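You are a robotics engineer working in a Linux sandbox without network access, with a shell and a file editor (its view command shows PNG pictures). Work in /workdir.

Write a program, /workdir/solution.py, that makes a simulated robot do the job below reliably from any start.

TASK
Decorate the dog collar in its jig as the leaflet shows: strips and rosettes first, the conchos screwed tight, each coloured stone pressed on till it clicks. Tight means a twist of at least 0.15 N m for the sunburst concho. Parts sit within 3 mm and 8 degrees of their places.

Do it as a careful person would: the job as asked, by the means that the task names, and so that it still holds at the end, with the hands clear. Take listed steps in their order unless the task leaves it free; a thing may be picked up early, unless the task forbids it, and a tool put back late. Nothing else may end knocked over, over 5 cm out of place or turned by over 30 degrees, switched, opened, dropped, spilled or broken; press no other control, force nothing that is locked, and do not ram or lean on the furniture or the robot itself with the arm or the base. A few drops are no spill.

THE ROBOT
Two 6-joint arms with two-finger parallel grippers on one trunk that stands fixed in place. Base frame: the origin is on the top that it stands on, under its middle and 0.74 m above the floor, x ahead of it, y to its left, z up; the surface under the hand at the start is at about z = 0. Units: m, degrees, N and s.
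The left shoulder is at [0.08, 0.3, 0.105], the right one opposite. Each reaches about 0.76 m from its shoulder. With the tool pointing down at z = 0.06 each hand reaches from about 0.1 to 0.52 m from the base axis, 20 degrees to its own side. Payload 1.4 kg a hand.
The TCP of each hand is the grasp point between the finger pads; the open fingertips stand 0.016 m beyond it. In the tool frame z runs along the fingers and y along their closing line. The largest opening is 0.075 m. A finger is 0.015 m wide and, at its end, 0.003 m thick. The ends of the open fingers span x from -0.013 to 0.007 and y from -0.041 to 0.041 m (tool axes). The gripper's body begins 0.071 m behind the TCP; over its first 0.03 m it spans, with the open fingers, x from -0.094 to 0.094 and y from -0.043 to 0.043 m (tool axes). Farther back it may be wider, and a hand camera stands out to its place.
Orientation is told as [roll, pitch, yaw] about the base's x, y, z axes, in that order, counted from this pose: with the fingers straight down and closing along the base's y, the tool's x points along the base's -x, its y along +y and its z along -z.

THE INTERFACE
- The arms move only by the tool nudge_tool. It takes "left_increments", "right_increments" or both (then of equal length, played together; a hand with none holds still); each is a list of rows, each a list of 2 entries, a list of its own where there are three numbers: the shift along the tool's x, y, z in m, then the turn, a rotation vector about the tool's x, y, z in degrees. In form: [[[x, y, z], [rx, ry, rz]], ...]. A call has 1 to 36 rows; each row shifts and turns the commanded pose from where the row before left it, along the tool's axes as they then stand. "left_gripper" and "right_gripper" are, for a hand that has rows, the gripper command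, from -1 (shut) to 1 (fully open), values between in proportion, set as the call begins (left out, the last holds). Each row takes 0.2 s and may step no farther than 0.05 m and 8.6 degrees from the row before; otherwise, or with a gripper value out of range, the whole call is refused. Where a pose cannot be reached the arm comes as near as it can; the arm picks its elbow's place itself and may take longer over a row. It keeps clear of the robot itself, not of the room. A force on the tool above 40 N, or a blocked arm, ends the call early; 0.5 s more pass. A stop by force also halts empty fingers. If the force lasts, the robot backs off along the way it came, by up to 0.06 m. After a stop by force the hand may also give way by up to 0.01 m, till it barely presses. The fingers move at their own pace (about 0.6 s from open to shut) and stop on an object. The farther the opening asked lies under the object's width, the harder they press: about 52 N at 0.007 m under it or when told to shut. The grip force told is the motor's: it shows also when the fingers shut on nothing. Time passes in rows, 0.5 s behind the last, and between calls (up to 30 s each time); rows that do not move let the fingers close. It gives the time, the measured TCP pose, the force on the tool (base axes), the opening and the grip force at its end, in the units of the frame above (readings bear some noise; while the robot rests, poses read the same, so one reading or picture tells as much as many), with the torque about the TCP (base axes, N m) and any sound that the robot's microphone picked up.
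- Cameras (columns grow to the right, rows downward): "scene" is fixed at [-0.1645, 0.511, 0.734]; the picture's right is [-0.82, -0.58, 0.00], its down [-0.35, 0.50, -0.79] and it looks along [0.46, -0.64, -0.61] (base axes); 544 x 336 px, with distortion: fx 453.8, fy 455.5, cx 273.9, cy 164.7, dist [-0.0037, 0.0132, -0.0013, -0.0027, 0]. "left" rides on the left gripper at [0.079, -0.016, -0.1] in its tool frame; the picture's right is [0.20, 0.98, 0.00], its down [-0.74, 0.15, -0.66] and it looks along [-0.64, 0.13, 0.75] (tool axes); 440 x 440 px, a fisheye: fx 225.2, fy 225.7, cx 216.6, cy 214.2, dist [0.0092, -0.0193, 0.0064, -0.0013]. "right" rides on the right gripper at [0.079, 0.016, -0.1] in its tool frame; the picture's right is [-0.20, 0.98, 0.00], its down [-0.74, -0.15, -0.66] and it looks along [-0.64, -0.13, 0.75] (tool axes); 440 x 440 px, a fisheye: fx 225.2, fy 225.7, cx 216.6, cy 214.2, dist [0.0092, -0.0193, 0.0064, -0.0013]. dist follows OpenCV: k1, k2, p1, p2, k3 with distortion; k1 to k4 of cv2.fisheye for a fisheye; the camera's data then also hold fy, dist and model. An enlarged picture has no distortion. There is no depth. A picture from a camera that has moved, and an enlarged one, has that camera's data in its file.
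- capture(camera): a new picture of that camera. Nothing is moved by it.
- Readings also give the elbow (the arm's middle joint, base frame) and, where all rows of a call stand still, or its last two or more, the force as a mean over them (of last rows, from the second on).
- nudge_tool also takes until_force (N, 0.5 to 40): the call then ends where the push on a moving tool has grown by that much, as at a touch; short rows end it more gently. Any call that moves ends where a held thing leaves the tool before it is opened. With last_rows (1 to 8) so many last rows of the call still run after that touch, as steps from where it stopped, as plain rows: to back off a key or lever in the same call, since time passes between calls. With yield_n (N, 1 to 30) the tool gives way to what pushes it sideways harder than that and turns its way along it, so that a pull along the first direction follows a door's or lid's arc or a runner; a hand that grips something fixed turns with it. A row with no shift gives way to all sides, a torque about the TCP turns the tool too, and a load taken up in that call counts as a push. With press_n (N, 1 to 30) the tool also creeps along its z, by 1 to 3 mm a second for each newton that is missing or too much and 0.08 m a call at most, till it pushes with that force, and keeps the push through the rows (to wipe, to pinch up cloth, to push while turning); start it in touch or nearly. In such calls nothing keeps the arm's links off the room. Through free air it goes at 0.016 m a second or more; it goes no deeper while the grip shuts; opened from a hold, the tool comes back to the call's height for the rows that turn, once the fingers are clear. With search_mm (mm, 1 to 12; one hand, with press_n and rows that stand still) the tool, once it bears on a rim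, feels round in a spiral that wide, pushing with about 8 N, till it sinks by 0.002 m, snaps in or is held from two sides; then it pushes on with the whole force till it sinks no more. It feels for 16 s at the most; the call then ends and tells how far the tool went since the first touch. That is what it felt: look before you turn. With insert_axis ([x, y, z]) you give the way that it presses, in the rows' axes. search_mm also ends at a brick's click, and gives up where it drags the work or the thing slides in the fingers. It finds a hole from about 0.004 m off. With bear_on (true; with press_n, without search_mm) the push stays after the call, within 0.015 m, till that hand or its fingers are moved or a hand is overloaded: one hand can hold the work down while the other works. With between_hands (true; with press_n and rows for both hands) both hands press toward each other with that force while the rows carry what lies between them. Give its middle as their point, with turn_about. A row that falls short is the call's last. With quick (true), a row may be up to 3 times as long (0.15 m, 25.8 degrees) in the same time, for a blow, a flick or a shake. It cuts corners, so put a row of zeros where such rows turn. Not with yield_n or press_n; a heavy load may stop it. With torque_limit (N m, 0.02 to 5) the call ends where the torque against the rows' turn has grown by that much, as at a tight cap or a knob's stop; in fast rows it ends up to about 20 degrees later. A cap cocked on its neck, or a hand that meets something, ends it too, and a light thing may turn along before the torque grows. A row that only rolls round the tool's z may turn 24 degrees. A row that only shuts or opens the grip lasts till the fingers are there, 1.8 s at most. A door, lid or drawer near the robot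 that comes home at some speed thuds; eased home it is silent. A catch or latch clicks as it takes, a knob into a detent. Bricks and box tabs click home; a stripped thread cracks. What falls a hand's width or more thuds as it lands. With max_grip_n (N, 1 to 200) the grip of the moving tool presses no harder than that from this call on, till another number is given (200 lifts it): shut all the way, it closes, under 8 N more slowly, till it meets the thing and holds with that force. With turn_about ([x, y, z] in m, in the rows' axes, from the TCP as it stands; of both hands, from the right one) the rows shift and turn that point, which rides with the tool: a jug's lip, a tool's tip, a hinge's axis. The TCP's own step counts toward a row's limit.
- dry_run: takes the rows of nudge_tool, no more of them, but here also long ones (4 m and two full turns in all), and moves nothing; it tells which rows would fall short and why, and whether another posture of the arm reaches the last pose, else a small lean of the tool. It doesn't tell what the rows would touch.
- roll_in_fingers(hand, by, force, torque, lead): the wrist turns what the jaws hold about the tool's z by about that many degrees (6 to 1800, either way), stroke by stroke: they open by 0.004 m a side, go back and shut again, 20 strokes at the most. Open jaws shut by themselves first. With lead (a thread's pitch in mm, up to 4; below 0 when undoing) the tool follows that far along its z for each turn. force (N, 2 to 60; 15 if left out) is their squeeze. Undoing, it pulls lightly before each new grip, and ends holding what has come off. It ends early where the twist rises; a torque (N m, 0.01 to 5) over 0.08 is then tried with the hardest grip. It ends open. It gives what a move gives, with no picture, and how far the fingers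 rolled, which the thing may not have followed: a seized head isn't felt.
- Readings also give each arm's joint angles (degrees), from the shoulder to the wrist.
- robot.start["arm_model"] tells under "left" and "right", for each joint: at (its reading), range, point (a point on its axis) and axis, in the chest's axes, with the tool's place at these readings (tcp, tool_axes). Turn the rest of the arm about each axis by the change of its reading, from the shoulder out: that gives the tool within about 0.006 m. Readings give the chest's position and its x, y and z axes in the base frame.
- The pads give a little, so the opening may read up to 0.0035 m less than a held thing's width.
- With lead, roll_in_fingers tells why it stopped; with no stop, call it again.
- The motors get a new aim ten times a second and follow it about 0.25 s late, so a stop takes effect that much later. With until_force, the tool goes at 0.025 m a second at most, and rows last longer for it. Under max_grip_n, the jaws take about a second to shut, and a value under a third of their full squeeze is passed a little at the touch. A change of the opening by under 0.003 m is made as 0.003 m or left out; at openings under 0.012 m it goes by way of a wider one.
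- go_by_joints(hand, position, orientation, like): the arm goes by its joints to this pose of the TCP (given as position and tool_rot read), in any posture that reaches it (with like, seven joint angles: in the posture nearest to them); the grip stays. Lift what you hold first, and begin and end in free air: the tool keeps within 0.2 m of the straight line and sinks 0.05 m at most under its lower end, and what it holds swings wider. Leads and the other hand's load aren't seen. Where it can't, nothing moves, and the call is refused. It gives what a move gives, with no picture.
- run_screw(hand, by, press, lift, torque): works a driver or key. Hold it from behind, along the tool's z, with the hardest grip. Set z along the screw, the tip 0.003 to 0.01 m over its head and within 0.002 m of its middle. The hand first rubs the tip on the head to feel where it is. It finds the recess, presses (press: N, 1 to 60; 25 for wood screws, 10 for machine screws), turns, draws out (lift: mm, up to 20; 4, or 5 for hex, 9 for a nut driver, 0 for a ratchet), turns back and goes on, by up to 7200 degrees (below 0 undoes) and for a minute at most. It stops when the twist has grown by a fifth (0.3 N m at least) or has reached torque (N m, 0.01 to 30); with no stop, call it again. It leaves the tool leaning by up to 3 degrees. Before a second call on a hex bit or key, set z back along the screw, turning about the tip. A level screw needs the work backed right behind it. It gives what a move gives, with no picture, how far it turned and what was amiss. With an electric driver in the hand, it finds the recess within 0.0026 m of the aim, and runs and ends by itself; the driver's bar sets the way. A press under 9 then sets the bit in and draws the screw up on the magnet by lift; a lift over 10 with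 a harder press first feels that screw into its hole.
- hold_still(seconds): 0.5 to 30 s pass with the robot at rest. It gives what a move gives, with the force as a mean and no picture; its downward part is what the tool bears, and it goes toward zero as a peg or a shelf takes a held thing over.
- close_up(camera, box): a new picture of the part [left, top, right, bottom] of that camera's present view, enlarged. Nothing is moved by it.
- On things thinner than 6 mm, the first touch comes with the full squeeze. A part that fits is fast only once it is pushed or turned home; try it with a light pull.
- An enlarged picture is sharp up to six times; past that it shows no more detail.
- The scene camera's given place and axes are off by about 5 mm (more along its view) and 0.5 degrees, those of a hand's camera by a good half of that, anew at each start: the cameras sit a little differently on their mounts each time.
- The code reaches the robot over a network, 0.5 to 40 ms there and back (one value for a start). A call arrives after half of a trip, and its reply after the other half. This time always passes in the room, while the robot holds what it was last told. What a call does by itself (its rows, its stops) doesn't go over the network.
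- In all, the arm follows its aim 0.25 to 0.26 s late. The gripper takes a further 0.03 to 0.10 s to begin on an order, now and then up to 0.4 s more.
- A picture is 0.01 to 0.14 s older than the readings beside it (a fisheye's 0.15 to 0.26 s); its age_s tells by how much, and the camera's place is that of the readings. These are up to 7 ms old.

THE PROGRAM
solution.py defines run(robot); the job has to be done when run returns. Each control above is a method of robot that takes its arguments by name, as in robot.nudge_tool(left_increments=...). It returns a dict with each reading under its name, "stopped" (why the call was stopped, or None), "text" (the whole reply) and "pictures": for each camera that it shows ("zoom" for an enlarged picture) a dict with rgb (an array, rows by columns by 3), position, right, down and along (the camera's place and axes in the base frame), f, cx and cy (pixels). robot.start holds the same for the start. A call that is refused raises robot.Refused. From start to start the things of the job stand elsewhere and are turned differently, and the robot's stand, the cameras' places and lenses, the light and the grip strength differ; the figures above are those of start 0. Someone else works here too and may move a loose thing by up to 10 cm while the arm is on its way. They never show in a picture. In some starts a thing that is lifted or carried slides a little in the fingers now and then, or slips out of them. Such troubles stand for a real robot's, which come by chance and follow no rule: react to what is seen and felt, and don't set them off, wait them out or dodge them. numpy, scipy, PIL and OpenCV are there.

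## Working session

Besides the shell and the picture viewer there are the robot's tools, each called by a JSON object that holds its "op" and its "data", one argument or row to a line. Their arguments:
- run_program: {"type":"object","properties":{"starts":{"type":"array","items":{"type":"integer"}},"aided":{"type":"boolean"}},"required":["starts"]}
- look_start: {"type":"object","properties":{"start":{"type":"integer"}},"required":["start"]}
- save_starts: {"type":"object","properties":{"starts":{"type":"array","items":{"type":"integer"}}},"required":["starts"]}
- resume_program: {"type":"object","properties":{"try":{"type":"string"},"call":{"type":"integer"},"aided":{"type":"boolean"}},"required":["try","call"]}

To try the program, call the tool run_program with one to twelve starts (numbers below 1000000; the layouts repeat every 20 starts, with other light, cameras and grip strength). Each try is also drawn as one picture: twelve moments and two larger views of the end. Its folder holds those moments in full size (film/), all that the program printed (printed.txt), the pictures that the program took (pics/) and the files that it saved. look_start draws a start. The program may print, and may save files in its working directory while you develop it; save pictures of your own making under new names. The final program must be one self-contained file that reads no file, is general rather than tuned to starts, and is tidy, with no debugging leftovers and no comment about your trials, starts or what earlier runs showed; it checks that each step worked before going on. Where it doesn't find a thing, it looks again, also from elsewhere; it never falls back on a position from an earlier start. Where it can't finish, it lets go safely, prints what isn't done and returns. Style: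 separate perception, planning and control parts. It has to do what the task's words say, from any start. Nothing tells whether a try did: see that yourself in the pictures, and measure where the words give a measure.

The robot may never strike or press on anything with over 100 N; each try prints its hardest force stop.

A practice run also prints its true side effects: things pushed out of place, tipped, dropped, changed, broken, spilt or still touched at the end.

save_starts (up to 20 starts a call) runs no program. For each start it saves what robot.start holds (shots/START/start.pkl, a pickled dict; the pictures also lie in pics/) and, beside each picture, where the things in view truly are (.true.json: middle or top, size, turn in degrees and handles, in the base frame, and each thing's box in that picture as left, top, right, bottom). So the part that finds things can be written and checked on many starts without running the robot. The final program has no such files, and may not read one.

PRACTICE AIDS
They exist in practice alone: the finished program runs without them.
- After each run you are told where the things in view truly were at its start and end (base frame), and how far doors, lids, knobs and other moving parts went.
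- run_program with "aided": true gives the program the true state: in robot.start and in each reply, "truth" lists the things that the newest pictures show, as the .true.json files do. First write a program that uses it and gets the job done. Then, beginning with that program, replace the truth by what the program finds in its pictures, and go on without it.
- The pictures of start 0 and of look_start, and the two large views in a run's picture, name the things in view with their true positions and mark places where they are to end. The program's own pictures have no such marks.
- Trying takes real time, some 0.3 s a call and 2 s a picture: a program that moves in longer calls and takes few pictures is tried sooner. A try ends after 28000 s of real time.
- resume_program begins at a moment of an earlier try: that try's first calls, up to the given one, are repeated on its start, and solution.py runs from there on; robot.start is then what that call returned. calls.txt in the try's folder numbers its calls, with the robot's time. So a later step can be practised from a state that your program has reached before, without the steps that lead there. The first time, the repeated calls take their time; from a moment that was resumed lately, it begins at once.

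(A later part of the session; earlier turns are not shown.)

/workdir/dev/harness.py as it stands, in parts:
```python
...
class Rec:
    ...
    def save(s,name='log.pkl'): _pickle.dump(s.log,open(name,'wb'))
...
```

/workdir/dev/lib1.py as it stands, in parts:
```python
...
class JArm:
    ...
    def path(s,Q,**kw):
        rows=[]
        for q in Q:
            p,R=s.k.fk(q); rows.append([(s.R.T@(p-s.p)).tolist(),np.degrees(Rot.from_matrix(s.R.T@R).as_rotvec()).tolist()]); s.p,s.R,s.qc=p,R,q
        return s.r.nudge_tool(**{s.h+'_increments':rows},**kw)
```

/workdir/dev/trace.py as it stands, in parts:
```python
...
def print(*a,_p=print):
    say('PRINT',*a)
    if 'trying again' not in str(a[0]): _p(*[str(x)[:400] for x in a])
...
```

```bash
cd /workdir && ls runs/032_start206 && ls runs/032_start206/pics | wc -l && cat runs/032_start206/printed.txt | head -30 && grep -n "doesn't lie as it seemed" -B60 -A30 src/g_job.py | head -220
```

```text
calls.txt
film
film.png
pics
printed.txt
solution.py
940
the white stone -96 mm from the middle: the stone doesn't lie as it seemed to; trying again
the white stone -96 mm from the middle: the stone doesn't lie as it seemed to; trying again
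the white stone -96 mm from the middle: the stone doesn't lie as it seemed to; trying again
the white stone -96 mm from the middle: the stone doesn't lie as it seemed to; trying again
the white stone -96 mm from the middle: the stone doesn't lie as it seemed to; trying again
the white stone -96 mm from the middle: the stone doesn't lie as it seemed to; trying again
the white stone -96 mm from the middle: the stone doesn't lie as it seemed to; trying again
the white stone -96 mm from the middle: the stone doesn't lie as it seemed to; trying again
the white stone -96 mm from the middle: the stone doesn't lie as it seemed to; trying again
the white stone -96 mm from the middle: the stone doesn't lie as it seemed to; trying again
the white stone -96 mm from the middle: the stone doesn't lie as it seemed to; trying again
the white stone -96 mm from the middle: the stone doesn't lie as it seemed to; trying again
the white stone -96 mm from the middle: the stone doesn't lie as it seemed to; trying again
Not done: the white stone -96 mm from the middle
71-                with suppress(Trouble):
72-                    self.go(hand, view)
73-                look = self.look()
74-                fingers.append(hand.finger_pictures())
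75-                if look.fit:
76-                    self.take_in(look)
77-            mount = fit_mount(fingers, hand.opening, hand.model.mount)
78-            if mount is not None:
79-                hand.model.mount = mount
80-            self.look()
81-
82-    def search(self, seat):
83-        """Looks over the table till a part for the seat is found; gives a grasp at it."""
84-        def way_to(option):
85-            hand, view = option
86-            return np.linalg.norm((view - self.hand.tool)[:2, 3]) + (hand is not self.hand)
87-
88-        for _ in range(3):
89-            self.rounds += 1
90-            views = list(self.planner.views(self.rounds))
91-            while views:
92-                views.sort(key=way_to)
93-                self.go(*views.pop(0))
94-                self.take_in(self.look())
95-                grasp = self.planner.grasp(seat)
96-                if grasp:
97-                    return grasp
98-        raise Hopeless(f"no {seat.shape.colour} {seat.shape.name} was found within reach")
99-
100-    # ---- taking a part and putting it down
101-
102-    def approach(self, seat):
103-        """Brings a hand over a part for the seat that it sees there; gives the grasp."""
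104-        seen = None
105-        for tries in range(8):
106-            inertia = 3.0 * (tries - 1) if seen else 0.0
107-            grasp = self.planner.grasp(seat, inertia) or self.search(seat)
108-            if grasp.part is seen and self.planner.is_over(grasp, 35 * DEG):
109-                return grasp
110-            self.go(grasp.hand, shifted(grasp.tool, 0.025 * UP))
111-            self.hand.set_opening(grasp.opening)
112-            look = self.look(grasp.part.close_up)
113-            seen = grasp.part if self.scene.refresh(look, grasp.part) else None
114-            self.take_in(look, seen)
115-        raise Trouble(f"no {seat.shape.name} stayed in sight")
116-
117-    def take(self, grasp):
118-        """Shuts the fingers on the part, which they hover over."""
119-        hand, part = grasp.hand, grasp.part
120-        part.misses.append((hand, grasp.tool))
121-        if abs(hand.opening - grasp.opening) > 2 * MM:
122-            hand.set_opening(grasp.opening)
123-        tips = apply(grasp.tool, Gripper.skin(grasp.opening))[:, 2].min()
124-        hand.settle(shifted(grasp.tool, (min(part.solid.top - tips, 14 * MM) + 3 * MM) * UP))
125-        before = part.frame
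126-        if not self.scene.refresh(self.look(part.close_up), part):
127-            raise Trouble(f"the {part.shape.name} is no longer under the hand")
128-        moved = part.middle - Part(part.shape, before).middle
129-        tipped = angle_between(part.frame[:3, 2], before[:3, 2])
130-        if np.linalg.norm(moved) > 4 * MM or tipped > (12 if part.tilt < 60 * DEG else 20) * DEG:
131:            raise Trouble(f"the {part.shape.name} doesn't lie as it seemed to")
132-        round_part = part.shape.name != "strip"
133-        tool = shifted(before @ inverse(grasp.grip), moved) if round_part else grasp.tool
134-        short = hand.lower(shifted(tool, -0.3 * MM * UP))
135-        if short > part.shape.WAIST + 1 * MM:
136-            raise Trouble(f"the fingers didn't get down beside the {part.shape.name}")
137-        hand.shut(self.SQUEEZE[part.shape.name])
138-        if not hand.has(part.shape):
139-            raise Trouble(f"the fingers missed the {part.shape.name}")
140-        part.misses.pop()
141-        self.scene.loose.remove(part)
142-        # The pads draw the part in a little; fingers that stayed short stand on its floor.
143-        drawn = shifted(part.frame, max(1 * MM, short - 1 * MM) * UP)
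144-        hand.held = between_pads(Part(part.shape, inverse(hand.tool) @ drawn, part.misses))
145-
146-    def check_held(self, look):
147-        """Finds the part in the fingers anew, as it may have slid."""
148-        hand = self.hand
149-        from_hand = Look(look.pictures, hand.model.mount, hand.blockers(), UP @ hand.tool[:3, :3])
150-        held = hand.has(hand.held.shape) and find_held(from_hand, hand.held)
151-        if not held:
152-            raise Trouble(f"the {hand.held.shape.name} isn't in the fingers as it was")
153-        hand.held.frame = held.frame
154-
155-    def let_go(self, shape):
156-        """Opens the fingers a little wider than the part, and lifts them clear of it."""
157-        self.hand.held = None
158-        self.hand.set_opening(max(2 * shape.RADIUS + Planner.SPARE, self.hand.opening))
159-        self.hand.rise(0.027)
160-
161-    def release(self):
```

View /workdir/runs/032_start206/film.png

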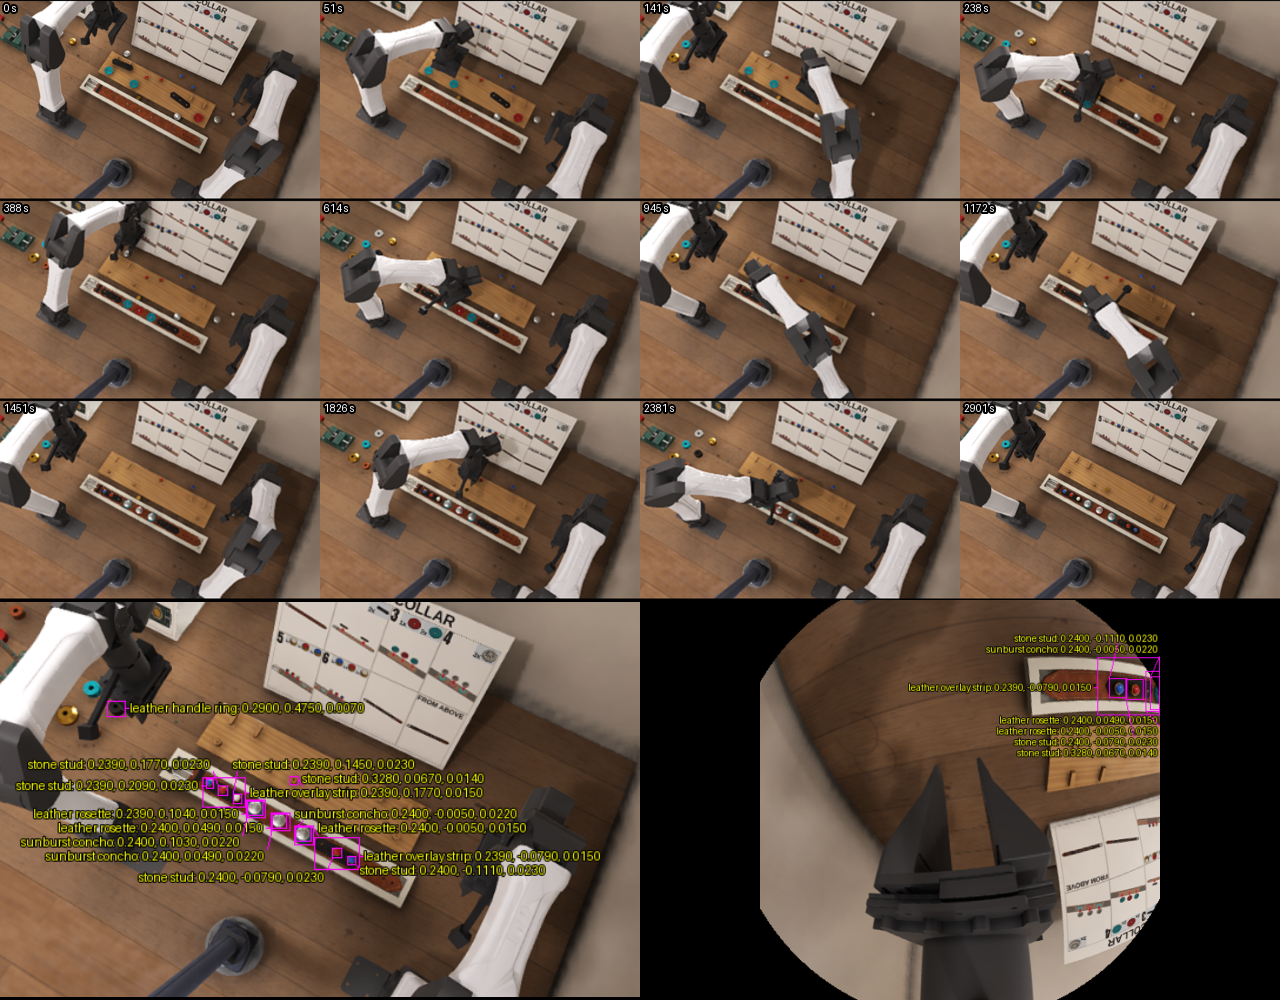

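```bash
cd /workdir && cat src/g_job.py
```

```text
class Job:
    """Does the leaflet's steps in their order, one hand at a time."""

    PASSES, STROKES, PLAIN_TO_SEE = 14, 30, 0.35
    SQUEEZE = {"strip": 15, "rosette": 15, "concho": 25, "stone": 200}
    # Where, in millimetres along the tool's x and y, a hole tries for its pin in turn.
    DIPS = ((0, 0), (0, 0), (0.9, 0), (-0.9, 0), (0, 0.8), (0, -0.8), (1.7, 0), (-1.7, 0))
    # The twist, as it reads with the wrist's friction, that tells of a concho's bearing on
    # its rosette, and the twist that it is tightened to.
    SNUG, TIGHT = 0.13, 0.33

    def __init__(self, robot):
        self.robot = robot
        bench = self.find_bench()
        self.hands = [Hand(robot, name, bench) for name in HANDS]
        self.scene = Scene(inverse(bench))
        self.planner = Planner(self.scene, self.hands)
        self.rounds, self.doubted, self.abandoned = 0, None, []

    @property
    def hand(self):
        return self.planner.working

    def find_bench(self):
        """Seeks the jig with the scene camera and, if need be, from above with each hand's."""
        def sought(reply, camera):
            picture = Picture(reply["pictures"][camera])
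            return find_bench(Look([picture], picture.stated_pose))

        robot = self.robot
        found = [sought(robot.start, "scene")]
        for hand in HANDS:
            if max(score for _, score in found) < self.PLAIN_TO_SEE:
                x, y, z = robot.start[hand + "_position"]
                robot.go_by_joints(hand=hand, position=[0.25, y / 2, 0.15], orientation=[0, -3, 0])
                found += [sought(robot.capture(camera=name), name) for name in (hand, "scene")]
                robot.go_by_joints(hand=hand, position=[x - 0.03, y, z], orientation=[0, 0, 0])
        bench, score = max(found, key=lambda pair: pair[1])
        if score < 0.25:
            raise Hopeless("the jig isn't in view")
        return bench

    # ---- moving and looking

    def go(self, hand, tool):
        """Takes the hand to the pose, after the other one has made way."""
        if self.hand is not hand:
            self.go(self.hand, self.planner.parking(self.hand))
        self.planner.working = hand
        route = self.planner.route(hand, tool)
        if route is None or not hand.travel(*route):
            self.planner.balked.append((hand, tool))
            raise Trouble(f"the {hand.name} hand didn't get to its goal")

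    def look(self, close_up=None):
        return self.hand.look(self.scene.landmarks, close_up)

    def take_in(self, look, sure=None):
        self.scene.update(look, partial(self.hand.enlarge, look), sure)

    def survey(self):
        """Shows each hand's camera the bench and its own fingers, and finds the parts."""
        views = list(self.planner.views(0))
        for hand in self.hands:
            with suppress(Trouble, self.robot.Refused):
                hand.jump(shifted(hand.tool, [-0.03, 0, 0]))
            fingers = []
            for view in [view for owner, view in views if owner is hand]:
                with suppress(Trouble):
                    self.go(hand, view)
                look = self.look()
                fingers.append(hand.finger_pictures())
                if look.fit:
                    self.take_in(look)
            mount = fit_mount(fingers, hand.opening, hand.model.mount)
            if mount is not None:
                hand.model.mount = mount
            self.look()

    def search(self, seat):
        """Looks over the table till a part for the seat is found; gives a grasp at it."""
        def way_to(option):
            hand, view = option
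            return np.linalg.norm((view - self.hand.tool)[:2, 3]) + (hand is not self.hand)

        for _ in range(3):
            self.rounds += 1
            views = list(self.planner.views(self.rounds))
            while views:
                views.sort(key=way_to)
                self.go(*views.pop(0))
                self.take_in(self.look())
                grasp = self.planner.grasp(seat)
                if grasp:
                    return grasp
        raise Hopeless(f"no {seat.shape.colour} {seat.shape.name} was found within reach")

    # ---- taking a part and putting it down

    def approach(self, seat):
        """Brings a hand over a part for the seat that it sees there; gives the grasp."""
        seen = None
        for tries in range(8):
            inertia = 3.0 * (tries - 1) if seen else 0.0
            grasp = self.planner.grasp(seat, inertia) or self.search(seat)
            if grasp.part is seen and self.planner.is_over(grasp, 35 * DEG):
                return grasp
            self.go(grasp.hand, shifted(grasp.tool, 0.025 * UP))
            self.hand.set_opening(grasp.opening)
            look = self.look(grasp.part.close_up)
            seen = grasp.part if self.scene.refresh(look, grasp.part) else None
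            self.take_in(look, seen)
        raise Trouble(f"no {seat.shape.name} stayed in sight")

    def take(self, grasp):
        """Shuts the fingers on the part, which they hover over."""
        hand, part = grasp.hand, grasp.part
        part.misses.append((hand, grasp.tool))
        if abs(hand.opening - grasp.opening) > 2 * MM:
            hand.set_opening(grasp.opening)
        tips = apply(grasp.tool, Gripper.skin(grasp.opening))[:, 2].min()
        hand.settle(shifted(grasp.tool, (min(part.solid.top - tips, 14 * MM) + 3 * MM) * UP))
        before = part.frame
        if not self.scene.refresh(self.look(part.close_up), part):
            raise Trouble(f"the {part.shape.name} is no longer under the hand")
        moved = part.middle - Part(part.shape, before).middle
        tipped = angle_between(part.frame[:3, 2], before[:3, 2])
        if np.linalg.norm(moved) > 4 * MM or tipped > (12 if part.tilt < 60 * DEG else 20) * DEG:
            raise Trouble(f"the {part.shape.name} doesn't lie as it seemed to")
        round_part = part.shape.name != "strip"
        tool = shifted(before @ inverse(grasp.grip), moved) if round_part else grasp.tool
        short = hand.lower(shifted(tool, -0.3 * MM * UP))
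        if short > part.shape.WAIST + 1 * MM:
            raise Trouble(f"the fingers didn't get down beside the {part.shape.name}")
        hand.shut(self.SQUEEZE[part.shape.name])
        if not hand.has(part.shape):
            raise Trouble(f"the fingers missed the {part.shape.name}")
        part.misses.pop()
        self.scene.loose.remove(part)
        # The pads draw the part in a little; fingers that stayed short stand on its floor.
        drawn = shifted(part.frame, max(1 * MM, short - 1 * MM) * UP)
        hand.held = between_pads(Part(part.shape, inverse(hand.tool) @ drawn, part.misses))

    def check_held(self, look):
        """Finds the part in the fingers anew, as it may have slid."""
        hand = self.hand
        from_hand = Look(look.pictures, hand.model.mount, hand.blockers(), UP @ hand.tool[:3, :3])
        held = hand.has(hand.held.shape) and find_held(from_hand, hand.held)
        if not held:
            raise Trouble(f"the {hand.held.shape.name} isn't in the fingers as it was")
        hand.held.frame = held.frame

    def let_go(self, shape):
        """Opens the fingers a little wider than the part, and lifts them clear of it."""
        self.hand.held = None
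        self.hand.set_opening(max(2 * shape.RADIUS + Planner.SPARE, self.hand.opening))
        self.hand.rise(0.027)

    def release(self):
        """Leaves the held part where it is, and looks at how it lies."""
        part = self.hand.carried
        self.scene.loose.append(part)
        self.let_go(part.shape)
        look = self.look(part.close_up)
        self.take_in(look, part if self.scene.refresh(look, part) else None)

    def put_down(self, seat):
        """Sets the held part on a free place from which it can be taken for the seat."""
        hand = self.hand
        tool = self.planner.resting_place(hand, seat)
        if tool is None:
            raise Trouble(f"there is no free place for the {hand.held.shape.name}")
        floor = (Part(hand.held.shape, tool @ hand.held.frame)).solid.corners[:, 2].min()
        self.go(hand, shifted(tool, 0.015 * UP))
        look = self.look(hand.carried.close_up)
        with suppress(Trouble):
            self.check_held(look)
        lowest = Part(hand.held.shape, tool @ hand.held.frame).solid.corners[:, 2].min()
        hand.lower(shifted(tool, (floor - lowest - 0.3 * MM) * UP))
        self.release()

    # ---- setting a part on its seat

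    def sight(self, seat):
        """Finds the collar and the held part anew; gives the look and the part's place on it."""
        part = self.hand.carried
        look = self.look((part.middle - 5 * MM * UP, max(part.shape.SPAN + 8 * MM, 0.033)))
        self.check_held(look)
        self.scene.find_collar(look, seat.y)
        return look, apply(inverse(self.scene.collar_pose), self.hand.carried.frame[:3, 3])

    def held_yaw(self, seat):
        """The yaw of the held part on the seat; a strip's or rosette's is squared to it."""
        yaw = yaw_of(inverse(self.scene.seated(seat).frame) @ self.hand.carried.frame)
        return yaw if seat.base else yaw - wrapped(yaw, seat.shape.period)

    def holding(self, seat, height):
        return self.planner.holding(self.hand.held.frame, seat, self.held_yaw(seat), height)

    def thread(self, seat, yaw):
        """Lowers the held part onto the seat's pin."""
        hand = self.hand
        self.go(hand, self.planner.holding(hand.held.frame, seat, yaw, seat.entry + 0.015))
        look, _ = self.sight(seat)
        if seat.base and not self.scene.find_on(look, seat.base):
            self.doubted = seat.base
            raise Trouble(f"{seat.base} isn't seen in its place")
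        other = self.scene.find_on(look, seat) if seat.shape.name in ("concho", "stone") else None
        if other:
            self.scene.note(other)
            raise Trouble(f"a {seat.shape.name} is on the pin already")
        depth = seat.threaded + (-1.2 if seat.base else 0.3) * MM
        for aside in self.DIPS:
            hand.settle(self.holding(seat, seat.entry + 2.5 * MM))
            self.sight(seat)
            hand.glide(self.holding(seat, depth) @ pose(np.r_[aside, 0] * MM))
            _, place = self.sight(seat)
            off_pin = np.hypot(place[0], place[1] - seat.y) / (2.2 * MM)
            proud = max(0.0, place[2] - seat.threaded) / (0.55 * (seat.entry - seat.threaded))
            if np.hypot(off_pin, proud) < 1:
                return
            hand.glide(shifted(hand.tool, (seat.entry + 2.5 * MM - place[2]) * UP))
            if self.planner.seating(hand, seat) is None:
                break
        raise Trouble(f"the {seat.shape.name} didn't find its pin")

    def snap(self, seat):
        """Presses the held stone home, harder and harder till it clicks."""
        hand = self.hand
        hand.glide(self.holding(seat, seat.height))
        hand.press((15, 22, 30), lambda: hand.clicked)

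    def stroke(self, seat, sweep, height, snug):
        """Turns the held concho clockwise to the end of the sweep; gives the twist reached.

        The nearer its height is to the seat's, the more often the twist is read.
        """
        hand, grip = self.hand, self.hand.held.frame
        yaw = np.mean(sweep) + wrapped(self.held_yaw(seat) - np.mean(sweep))
        twist, firm = 0.0, False
        stride = (120 if height > seat.height + 0.9 * MM else 15) * DEG
        while sweep[1] + 1 * DEG < yaw < sweep[0] + 20 * DEG and twist < self.TIGHT:
            if snug and not firm:
                hand.shut(200)
                firm = True
            step = min(yaw - sweep[1], 4 * DEG if snug else stride)
            turns = np.linspace(yaw, yaw - step, max(4, int(step / (5 * DEG)) + 2))
            hand.follow([self.planner.holding(grip, seat, turn, height - 0.7 * MM)
                         for turn in turns])
            yaw, twist = yaw - step, hand.twist
            snug = twist > self.SNUG
        hand.play([hand.joints] * 2)
        return twist

    def regrip(self, seat, sweep):
        """Lets go of the concho and takes it again where the sweep begins; gives its height."""
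        hand, grip = self.hand, self.planner.usual_grip(seat.shape)
        hand.held = None
        hand.set_opening(2 * seat.shape.RADIUS + 10 * MM)
        middle = self.planner.holding(grip, seat, np.mean(sweep), seat.height)
        yaw = np.mean(sweep) + wrapped(tool_yaw(hand.tool) - tool_yaw(middle))
        clear = hand.tool[2, 3] - middle[2, 3] + seat.height + 5 * MM
        turns = np.linspace(yaw, sweep[0], int(abs(yaw - sweep[0]) / (7 * DEG)) + 3)
        hand.follow([self.planner.holding(grip, seat, turn, clear) for turn in turns])
        part = self.inspect(seat)
        if part is None:
            raise Trouble("the concho isn't seen on its post")
        height = apply(inverse(self.scene.collar_pose), part.frame[:3, 3])[2]
        hand.settle(self.planner.holding(grip, seat, sweep[0], height), tries=1)
        hand.shut(self.SQUEEZE["concho"])
        if not hand.has(seat.shape):
            raise Trouble("the fingers missed the concho on its post")
        hand.held = Part(seat.shape, grip)
        return height

    def screw(self, seat):
        """Screws the held concho down, stroke by stroke; tells whether it came tight."""
        hand = self.hand
        first, sweep = (self.planner.sweep(hand, grip, seat, at_seat=True)
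                        for grip in (hand.held.frame, self.planner.usual_grip(seat.shape)))
        height = apply(inverse(self.scene.collar_pose), hand.carried.frame[:3, 3])[2]
        twist = self.stroke(seat, first, min(height, seat.height + 2 * MM), False) if first else 0.0
        for _ in range(self.STROKES if sweep else 0):
            if twist < self.TIGHT:
                twist = self.stroke(seat, sweep, self.regrip(seat, sweep), twist > self.SNUG)
        return twist >= self.TIGHT

    def inspect(self, seat):
        """Looks at the seat; gives the part that is on its pin, or None."""
        look = self.look((self.scene.seated(seat).middle, max(seat.shape.SPAN + 10 * MM, 0.033)))
        self.scene.find_collar(look, seat.y)
        return self.scene.find_on(look, seat)

    def fasten(self, seat):
        """Takes the part that is held on its pin home, lets go, and checks that it sits."""
        hand, name, misses = self.hand, seat.shape.name, self.hand.held.misses
        tight = name != "concho"
        with suppress(Trouble, self.robot.Refused):
            if name == "concho":
                tight = self.screw(seat)
            elif name == "stone":
                self.snap(seat)
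        self.let_go(seat.shape)
        part = self.inspect(seat)
        low = part and (inverse(self.scene.seated(seat).frame) @ part.frame)[2, 3] < 1.5 * MM
        if not (hand.clicked if name == "stone" else tight and low):
            self.scene.note(Part(seat.shape, (part or self.scene.seated(seat)).frame, misses))
            raise Trouble(f"the {name} doesn't sit yet")
        self.scene.filled.append(seat)
        hand.heard = ""

    # ---- the whole

    def work_on(self, seat):
        """Takes a part for the seat and either fastens it there or sets it down more handily."""
        grasp = self.approach(seat)
        hand, part = grasp.hand, grasp.part
        self.take(grasp)
        suits = seat.takes(part.shape)
        if not (suits and seat.base and self.scene.is_on(part, seat)):
            hand.rise(0.021)
            hand.heard = ""
            yaw = self.planner.seating(hand, seat) if suits else None
            if yaw is None:
                return self.put_down(seat)
            self.thread(seat, yaw)
            handicaps = {other: self.planner.handicap(other, seat) for other in self.hands}
            if handicaps[hand] > min(handicaps.values()) + 6:
                return self.release()
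        return self.fasten(seat)

    def recover(self, seat):
        """Frees the hand after a trouble, and looks at what has become of things."""
        hand = self.hand
        hand.play([hand.aim] * 5)
        if hand.held and not hand.has(hand.held.shape):
            hand.held = None
        if not hand.held:
            hand.set_opening(max(hand.opening + 5 * MM, 0.02))
        if hand.tool[2, 3] < Planner.CRUISE:
            hand.rise(0.027)
        clear = self.planner.reachable(hand, shifted(hand.tool, 5 * MM * UP))
        with suppress(Trouble, self.robot.Refused):
            hand.jump(hand.tool if clear is None else clear)
        if hand.held:
            self.put_down(seat)
        else:
            self.take_in(self.look())
        if self.doubted:
            self.verify(self.doubted)

    def verify(self, seat):
        """Looks at a filled seat with empty fingers, and reopens it if its part is gone."""
        above = self.planner.holding(np.eye(4), seat, 0.0, 0.06)[:3, 3]
        for aside in (0.0, 0.015, -0.015):
            view = pose(above + [0.02, aside, 0], self.hand.tool[:3, :3])
            view = self.planner.reachable(self.hand, view)
            if view is not None:
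                self.go(self.hand, view)
                if self.inspect(seat):
                    self.doubted = None
                    return
        self.doubted = None
        self.scene.filled.remove(seat)

    def abandon(self, seat):
        """Leaves a stone's seat as it is, as no later step needs it."""
        if seat.shape.name != "stone":
            raise Hopeless(f"{seat} couldn't be fitted")
        self.scene.loose = [part for part in self.scene.loose if not self.scene.is_on(part, seat)]
        self.scene.filled.append(seat)
        self.abandoned.append(seat)

    def work(self):
        """Fills the seats in their order, with a limited number of passes for each."""
        passes, troubled = dict.fromkeys(self.scene.seats, 0), False
        self.survey()
        while self.scene.open_seats:
            seat = self.scene.open_seats[0]
            passes[seat] += 1
            if passes[seat] > self.PASSES:
                self.abandon(seat)
                continue
            try:
                if troubled:
                    self.recover(seat)
                troubled = False
                self.work_on(self.scene.open_seats[0])
            except (Trouble, ValueError, self.robot.Refused) as trouble:
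                print(f"{seat}: {trouble}; trying again")
                troubled = True

    def wind_up(self):
        """Sets down what is still held, and takes the hand clear of the bench."""
        for seat in (self.scene.open_seats + self.abandoned)[:1]:
            with suppress(Trouble, self.robot.Refused):
                self.recover(seat)
        with suppress(Trouble, self.robot.Refused):
            self.go(self.hand, self.planner.parking(self.hand))


def run(robot):
    job = None
    try:
        job = Job(robot)
        job.work()
    except Exception as reason:
        # Whatever has ended the work, the hands still have to let go and get clear.
        print(f"Giving up: {reason}.")
    if job:
        job.wind_up()
    undone = job.abandoned + job.scene.open_seats if job else leaflet_steps()
    print("Not done: " + "; ".join(map(str, undone)) if undone else "The collar is decorated.")
```

```bash
cd /workdir && ls runs/032_start206/pics | tail -150 | grep png | tr '\n' ' '; echo; grep -n "" runs/032_start206/calls.txt | sed -n '740,860p' | cut -c1-140
```

```text
875_zoom.png 876_zoom.png 877_zoom.png 880_left.png 881_zoom.png 882_zoom.png 883_zoom.png 884_zoom.png 886_left.png 887_zoom.png 893_left.png 894_zoom.png 895_zoom.png 896_zoom.png 897_zoom.png 898_zoom.png 901_left.png 902_zoom.png 903_zoom.png 904_zoom.png 907_left.png 908_zoom.png 909_zoom.png 910_zoom.png 911_zoom.png 914_left.png 915_zoom.png 920_left.png 921_zoom.png 922_zoom.png 923_zoom.png 927_left.png 928_zoom.png 929_zoom.png 930_zoom.png 933_left.png 934_zoom.png 935_zoom.png 936_zoom.png 937_zoom.png 939_left.png 940_zoom.png 945_left.png 946_zoom.png 947_zoom.png 948_zoom.png 951_left.png 952_zoom.png 953_zoom.png 954_zoom.png 957_left.png 958_zoom.png 959_zoom.png 960_zoom.png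 961_zoom.png 963_left.png 964_zoom.png 970_left.png 971_zoom.png 972_zoom.png 973_zoom.png 976_left.png 977_zoom.png 978_zoom.png 981_left.png 982_zoom.png 983_zoom.png 984_zoom.png 987_left.png 988_zoom.png 993_left.png 994_zoom.png 995_zoom.png 996_zoom.png 999_left.png 
740:740 1902.5 s close_up
741:741 1906.9 s nudge_tool
742:742 1908.4 s nudge_tool
743:743 1908.5 s capture
744:744 1908.5 s close_up
745:745 1910.4 s close_up
746:746 1915.5 s close_up
747:747 1920.6 s close_up
748:748 1933.6 s nudge_tool
749:749 1933.6 s capture
750:750 1933.6 s close_up
751:751 1936.5 s nudge_tool
752:752 1938.0 s nudge_tool
753:753 1940.8 s nudge_tool
754:754 1941.5 s go_by_joints
755:755 1941.5 s capture
756:756 1943.1 s close_up
757:757 1948.8 s close_up
758:758 1952.4 s close_up
759:759 1961.1 s nudge_tool
760:760 1962.7 s nudge_tool
761:761 1962.7 s capture
762:762 1962.7 s close_up
763:763 1967.9 s close_up
764:764 1972.1 s nudge_tool
765:765 1973.7 s nudge_tool
766:766 1973.7 s capture
767:767 1973.7 s close_up
768:768 1976.3 s close_up
769:769 1979.9 s close_up
770:770 1990.8 s nudge_tool
771:771 1990.9 s capture
772:772 1990.9 s close_up
773:773 1993.7 s nudge_tool
774:774 1995.5 s nudge_tool
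775:775 1998.2 s nudge_tool
776:776 1999.0 s go_by_joints
777:777 1999.0 s capture
778:778 2000.3 s close_up
779:779 2004.9 s close_up
780:780 2009.9 s close_up
781:781 2018.8 s nudge_tool
782:782 2020.3 s nudge_tool
783:783 2020.3 s capture
784:784 2020.4 s close_up
785:785 2027.3 s close_up
786:786 2028.6 s close_up
787:787 2033.1 s close_up
788:788 2039.0 s nudge_tool
789:789 2040.5 s nudge_tool
790:790 2040.5 s capture
791:791 2040.6 s close_up
792:792 2043.4 s close_up
793:793 2048.8 s close_up
794:794 2053.7 s close_up
795:795 2064.6 s nudge_tool
796:796 2070.6 s nudge_tool
797:797 2070.6 s capture
798:798 2070.6 s close_up
799:799 2073.2 s nudge_tool
800:800 2075.0 s nudge_tool
801:801 2077.7 s nudge_tool
802:802 2078.4 s go_by_joints
803:803 2078.5 s capture
804:804 2079.9 s close_up
805:805 2085.0 s close_up
806:806 2089.5 s close_up
807:807 2097.1 s nudge_tool
808:808 2098.8 s nudge_tool
809:809 2098.9 s capture
810:810 2098.9 s close_up
811:811 2106.2 s close_up
812:812 2107.4 s close_up
813:813 2111.5 s close_up
814:814 2118.4 s nudge_tool
815:815 2120.0 s nudge_tool
816:816 2120.0 s capture
817:817 2120.1 s close_up
818:818 2122.9 s close_up
819:819 2127.1 s close_up
820:820 2130.7 s close_up
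821:821 2142.5 s nudge_tool
822:822 2142.5 s capture
823:823 2142.6 s close_up
824:824 2145.2 s nudge_tool
825:825 2147.0 s nudge_tool
826:826 2149.7 s nudge_tool
827:827 2150.4 s go_by_joints
828:828 2150.5 s capture
829:829 2152.1 s close_up
830:830 2157.3 s close_up
831:831 2161.3 s close_up
832:832 2165.0 s close_up
833:833 2170.6 s close_up
834:834 2178.0 s nudge_tool
835:835 2179.7 s nudge_tool
836:836 2179.8 s capture
837:837 2179.8 s close_up
838:838 2187.3 s close_up
839:839 2188.2 s close_up
840:840 2196.3 s nudge_tool
841:841 2197.8 s nudge_tool
842:842 2197.9 s capture
843:843 2197.9 s close_up
844:844 2200.9 s close_up
845:845 2207.2 s close_up
846:846 2210.8 s close_up
847:847 2223.9 s nudge_tool
848:848 2229.8 s nudge_tool
849:849 2229.9 s capture
850:850 2229.9 s close_up
851:851 2232.4 s nudge_tool
852:852 2234.1 s nudge_tool
853:853 2236.8 s nudge_tool
854:854 2237.6 s go_by_joints
855:855 2237.6 s capture
856:856 2239.4 s close_up
857:857 2246.1 s close_up
858:858 2252.2 s close_up
859:859 2259.2 s nudge_tool
860:860 2260.8 s nudge_tool
```

```bash
cd /workdir && cat > dev/sheet.py <<'EOF'
import sys, glob, os
from PIL import Image, ImageDraw
run, lo, hi = sys.argv[1], int(sys.argv[2]), int(sys.argv[3])
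kind = sys.argv[4] if len(sys.argv) > 4 else 'first'
fs = sorted(glob.glob(f'/workdir/runs/{run}/pics/*.png'), key=lambda f: int(os.path.basename(f).split('_')[0]))
num = lambda f: int(os.path.basename(f).split('_')[0])
sel = []
for i, f in enumerate(fs):
    if lo <= num(f) <= hi:
        if kind == 'all' or ('zoom' in f and 'zoom' not in fs[i-1]):
            sel.append(f)
S = 256; C = 6
R = (len(sel) + C - 1) // C
im = Image.new('RGB', (S*C, S*R))
for i, f in enumerate(sel):
    p = Image.open(f).convert('RGB').resize((S, S))
    ImageDraw.Draw(p).text((3, 3), os.path.basename(f), fill=(255, 255, 0))
    im.paste(p, (S*(i % C), S*(i // C)))
im.save('/workdir/pics/m1.png'); print(len(sel))
EOF
python3 dev/sheet.py 032_start206 660 830
```

```text
27
```

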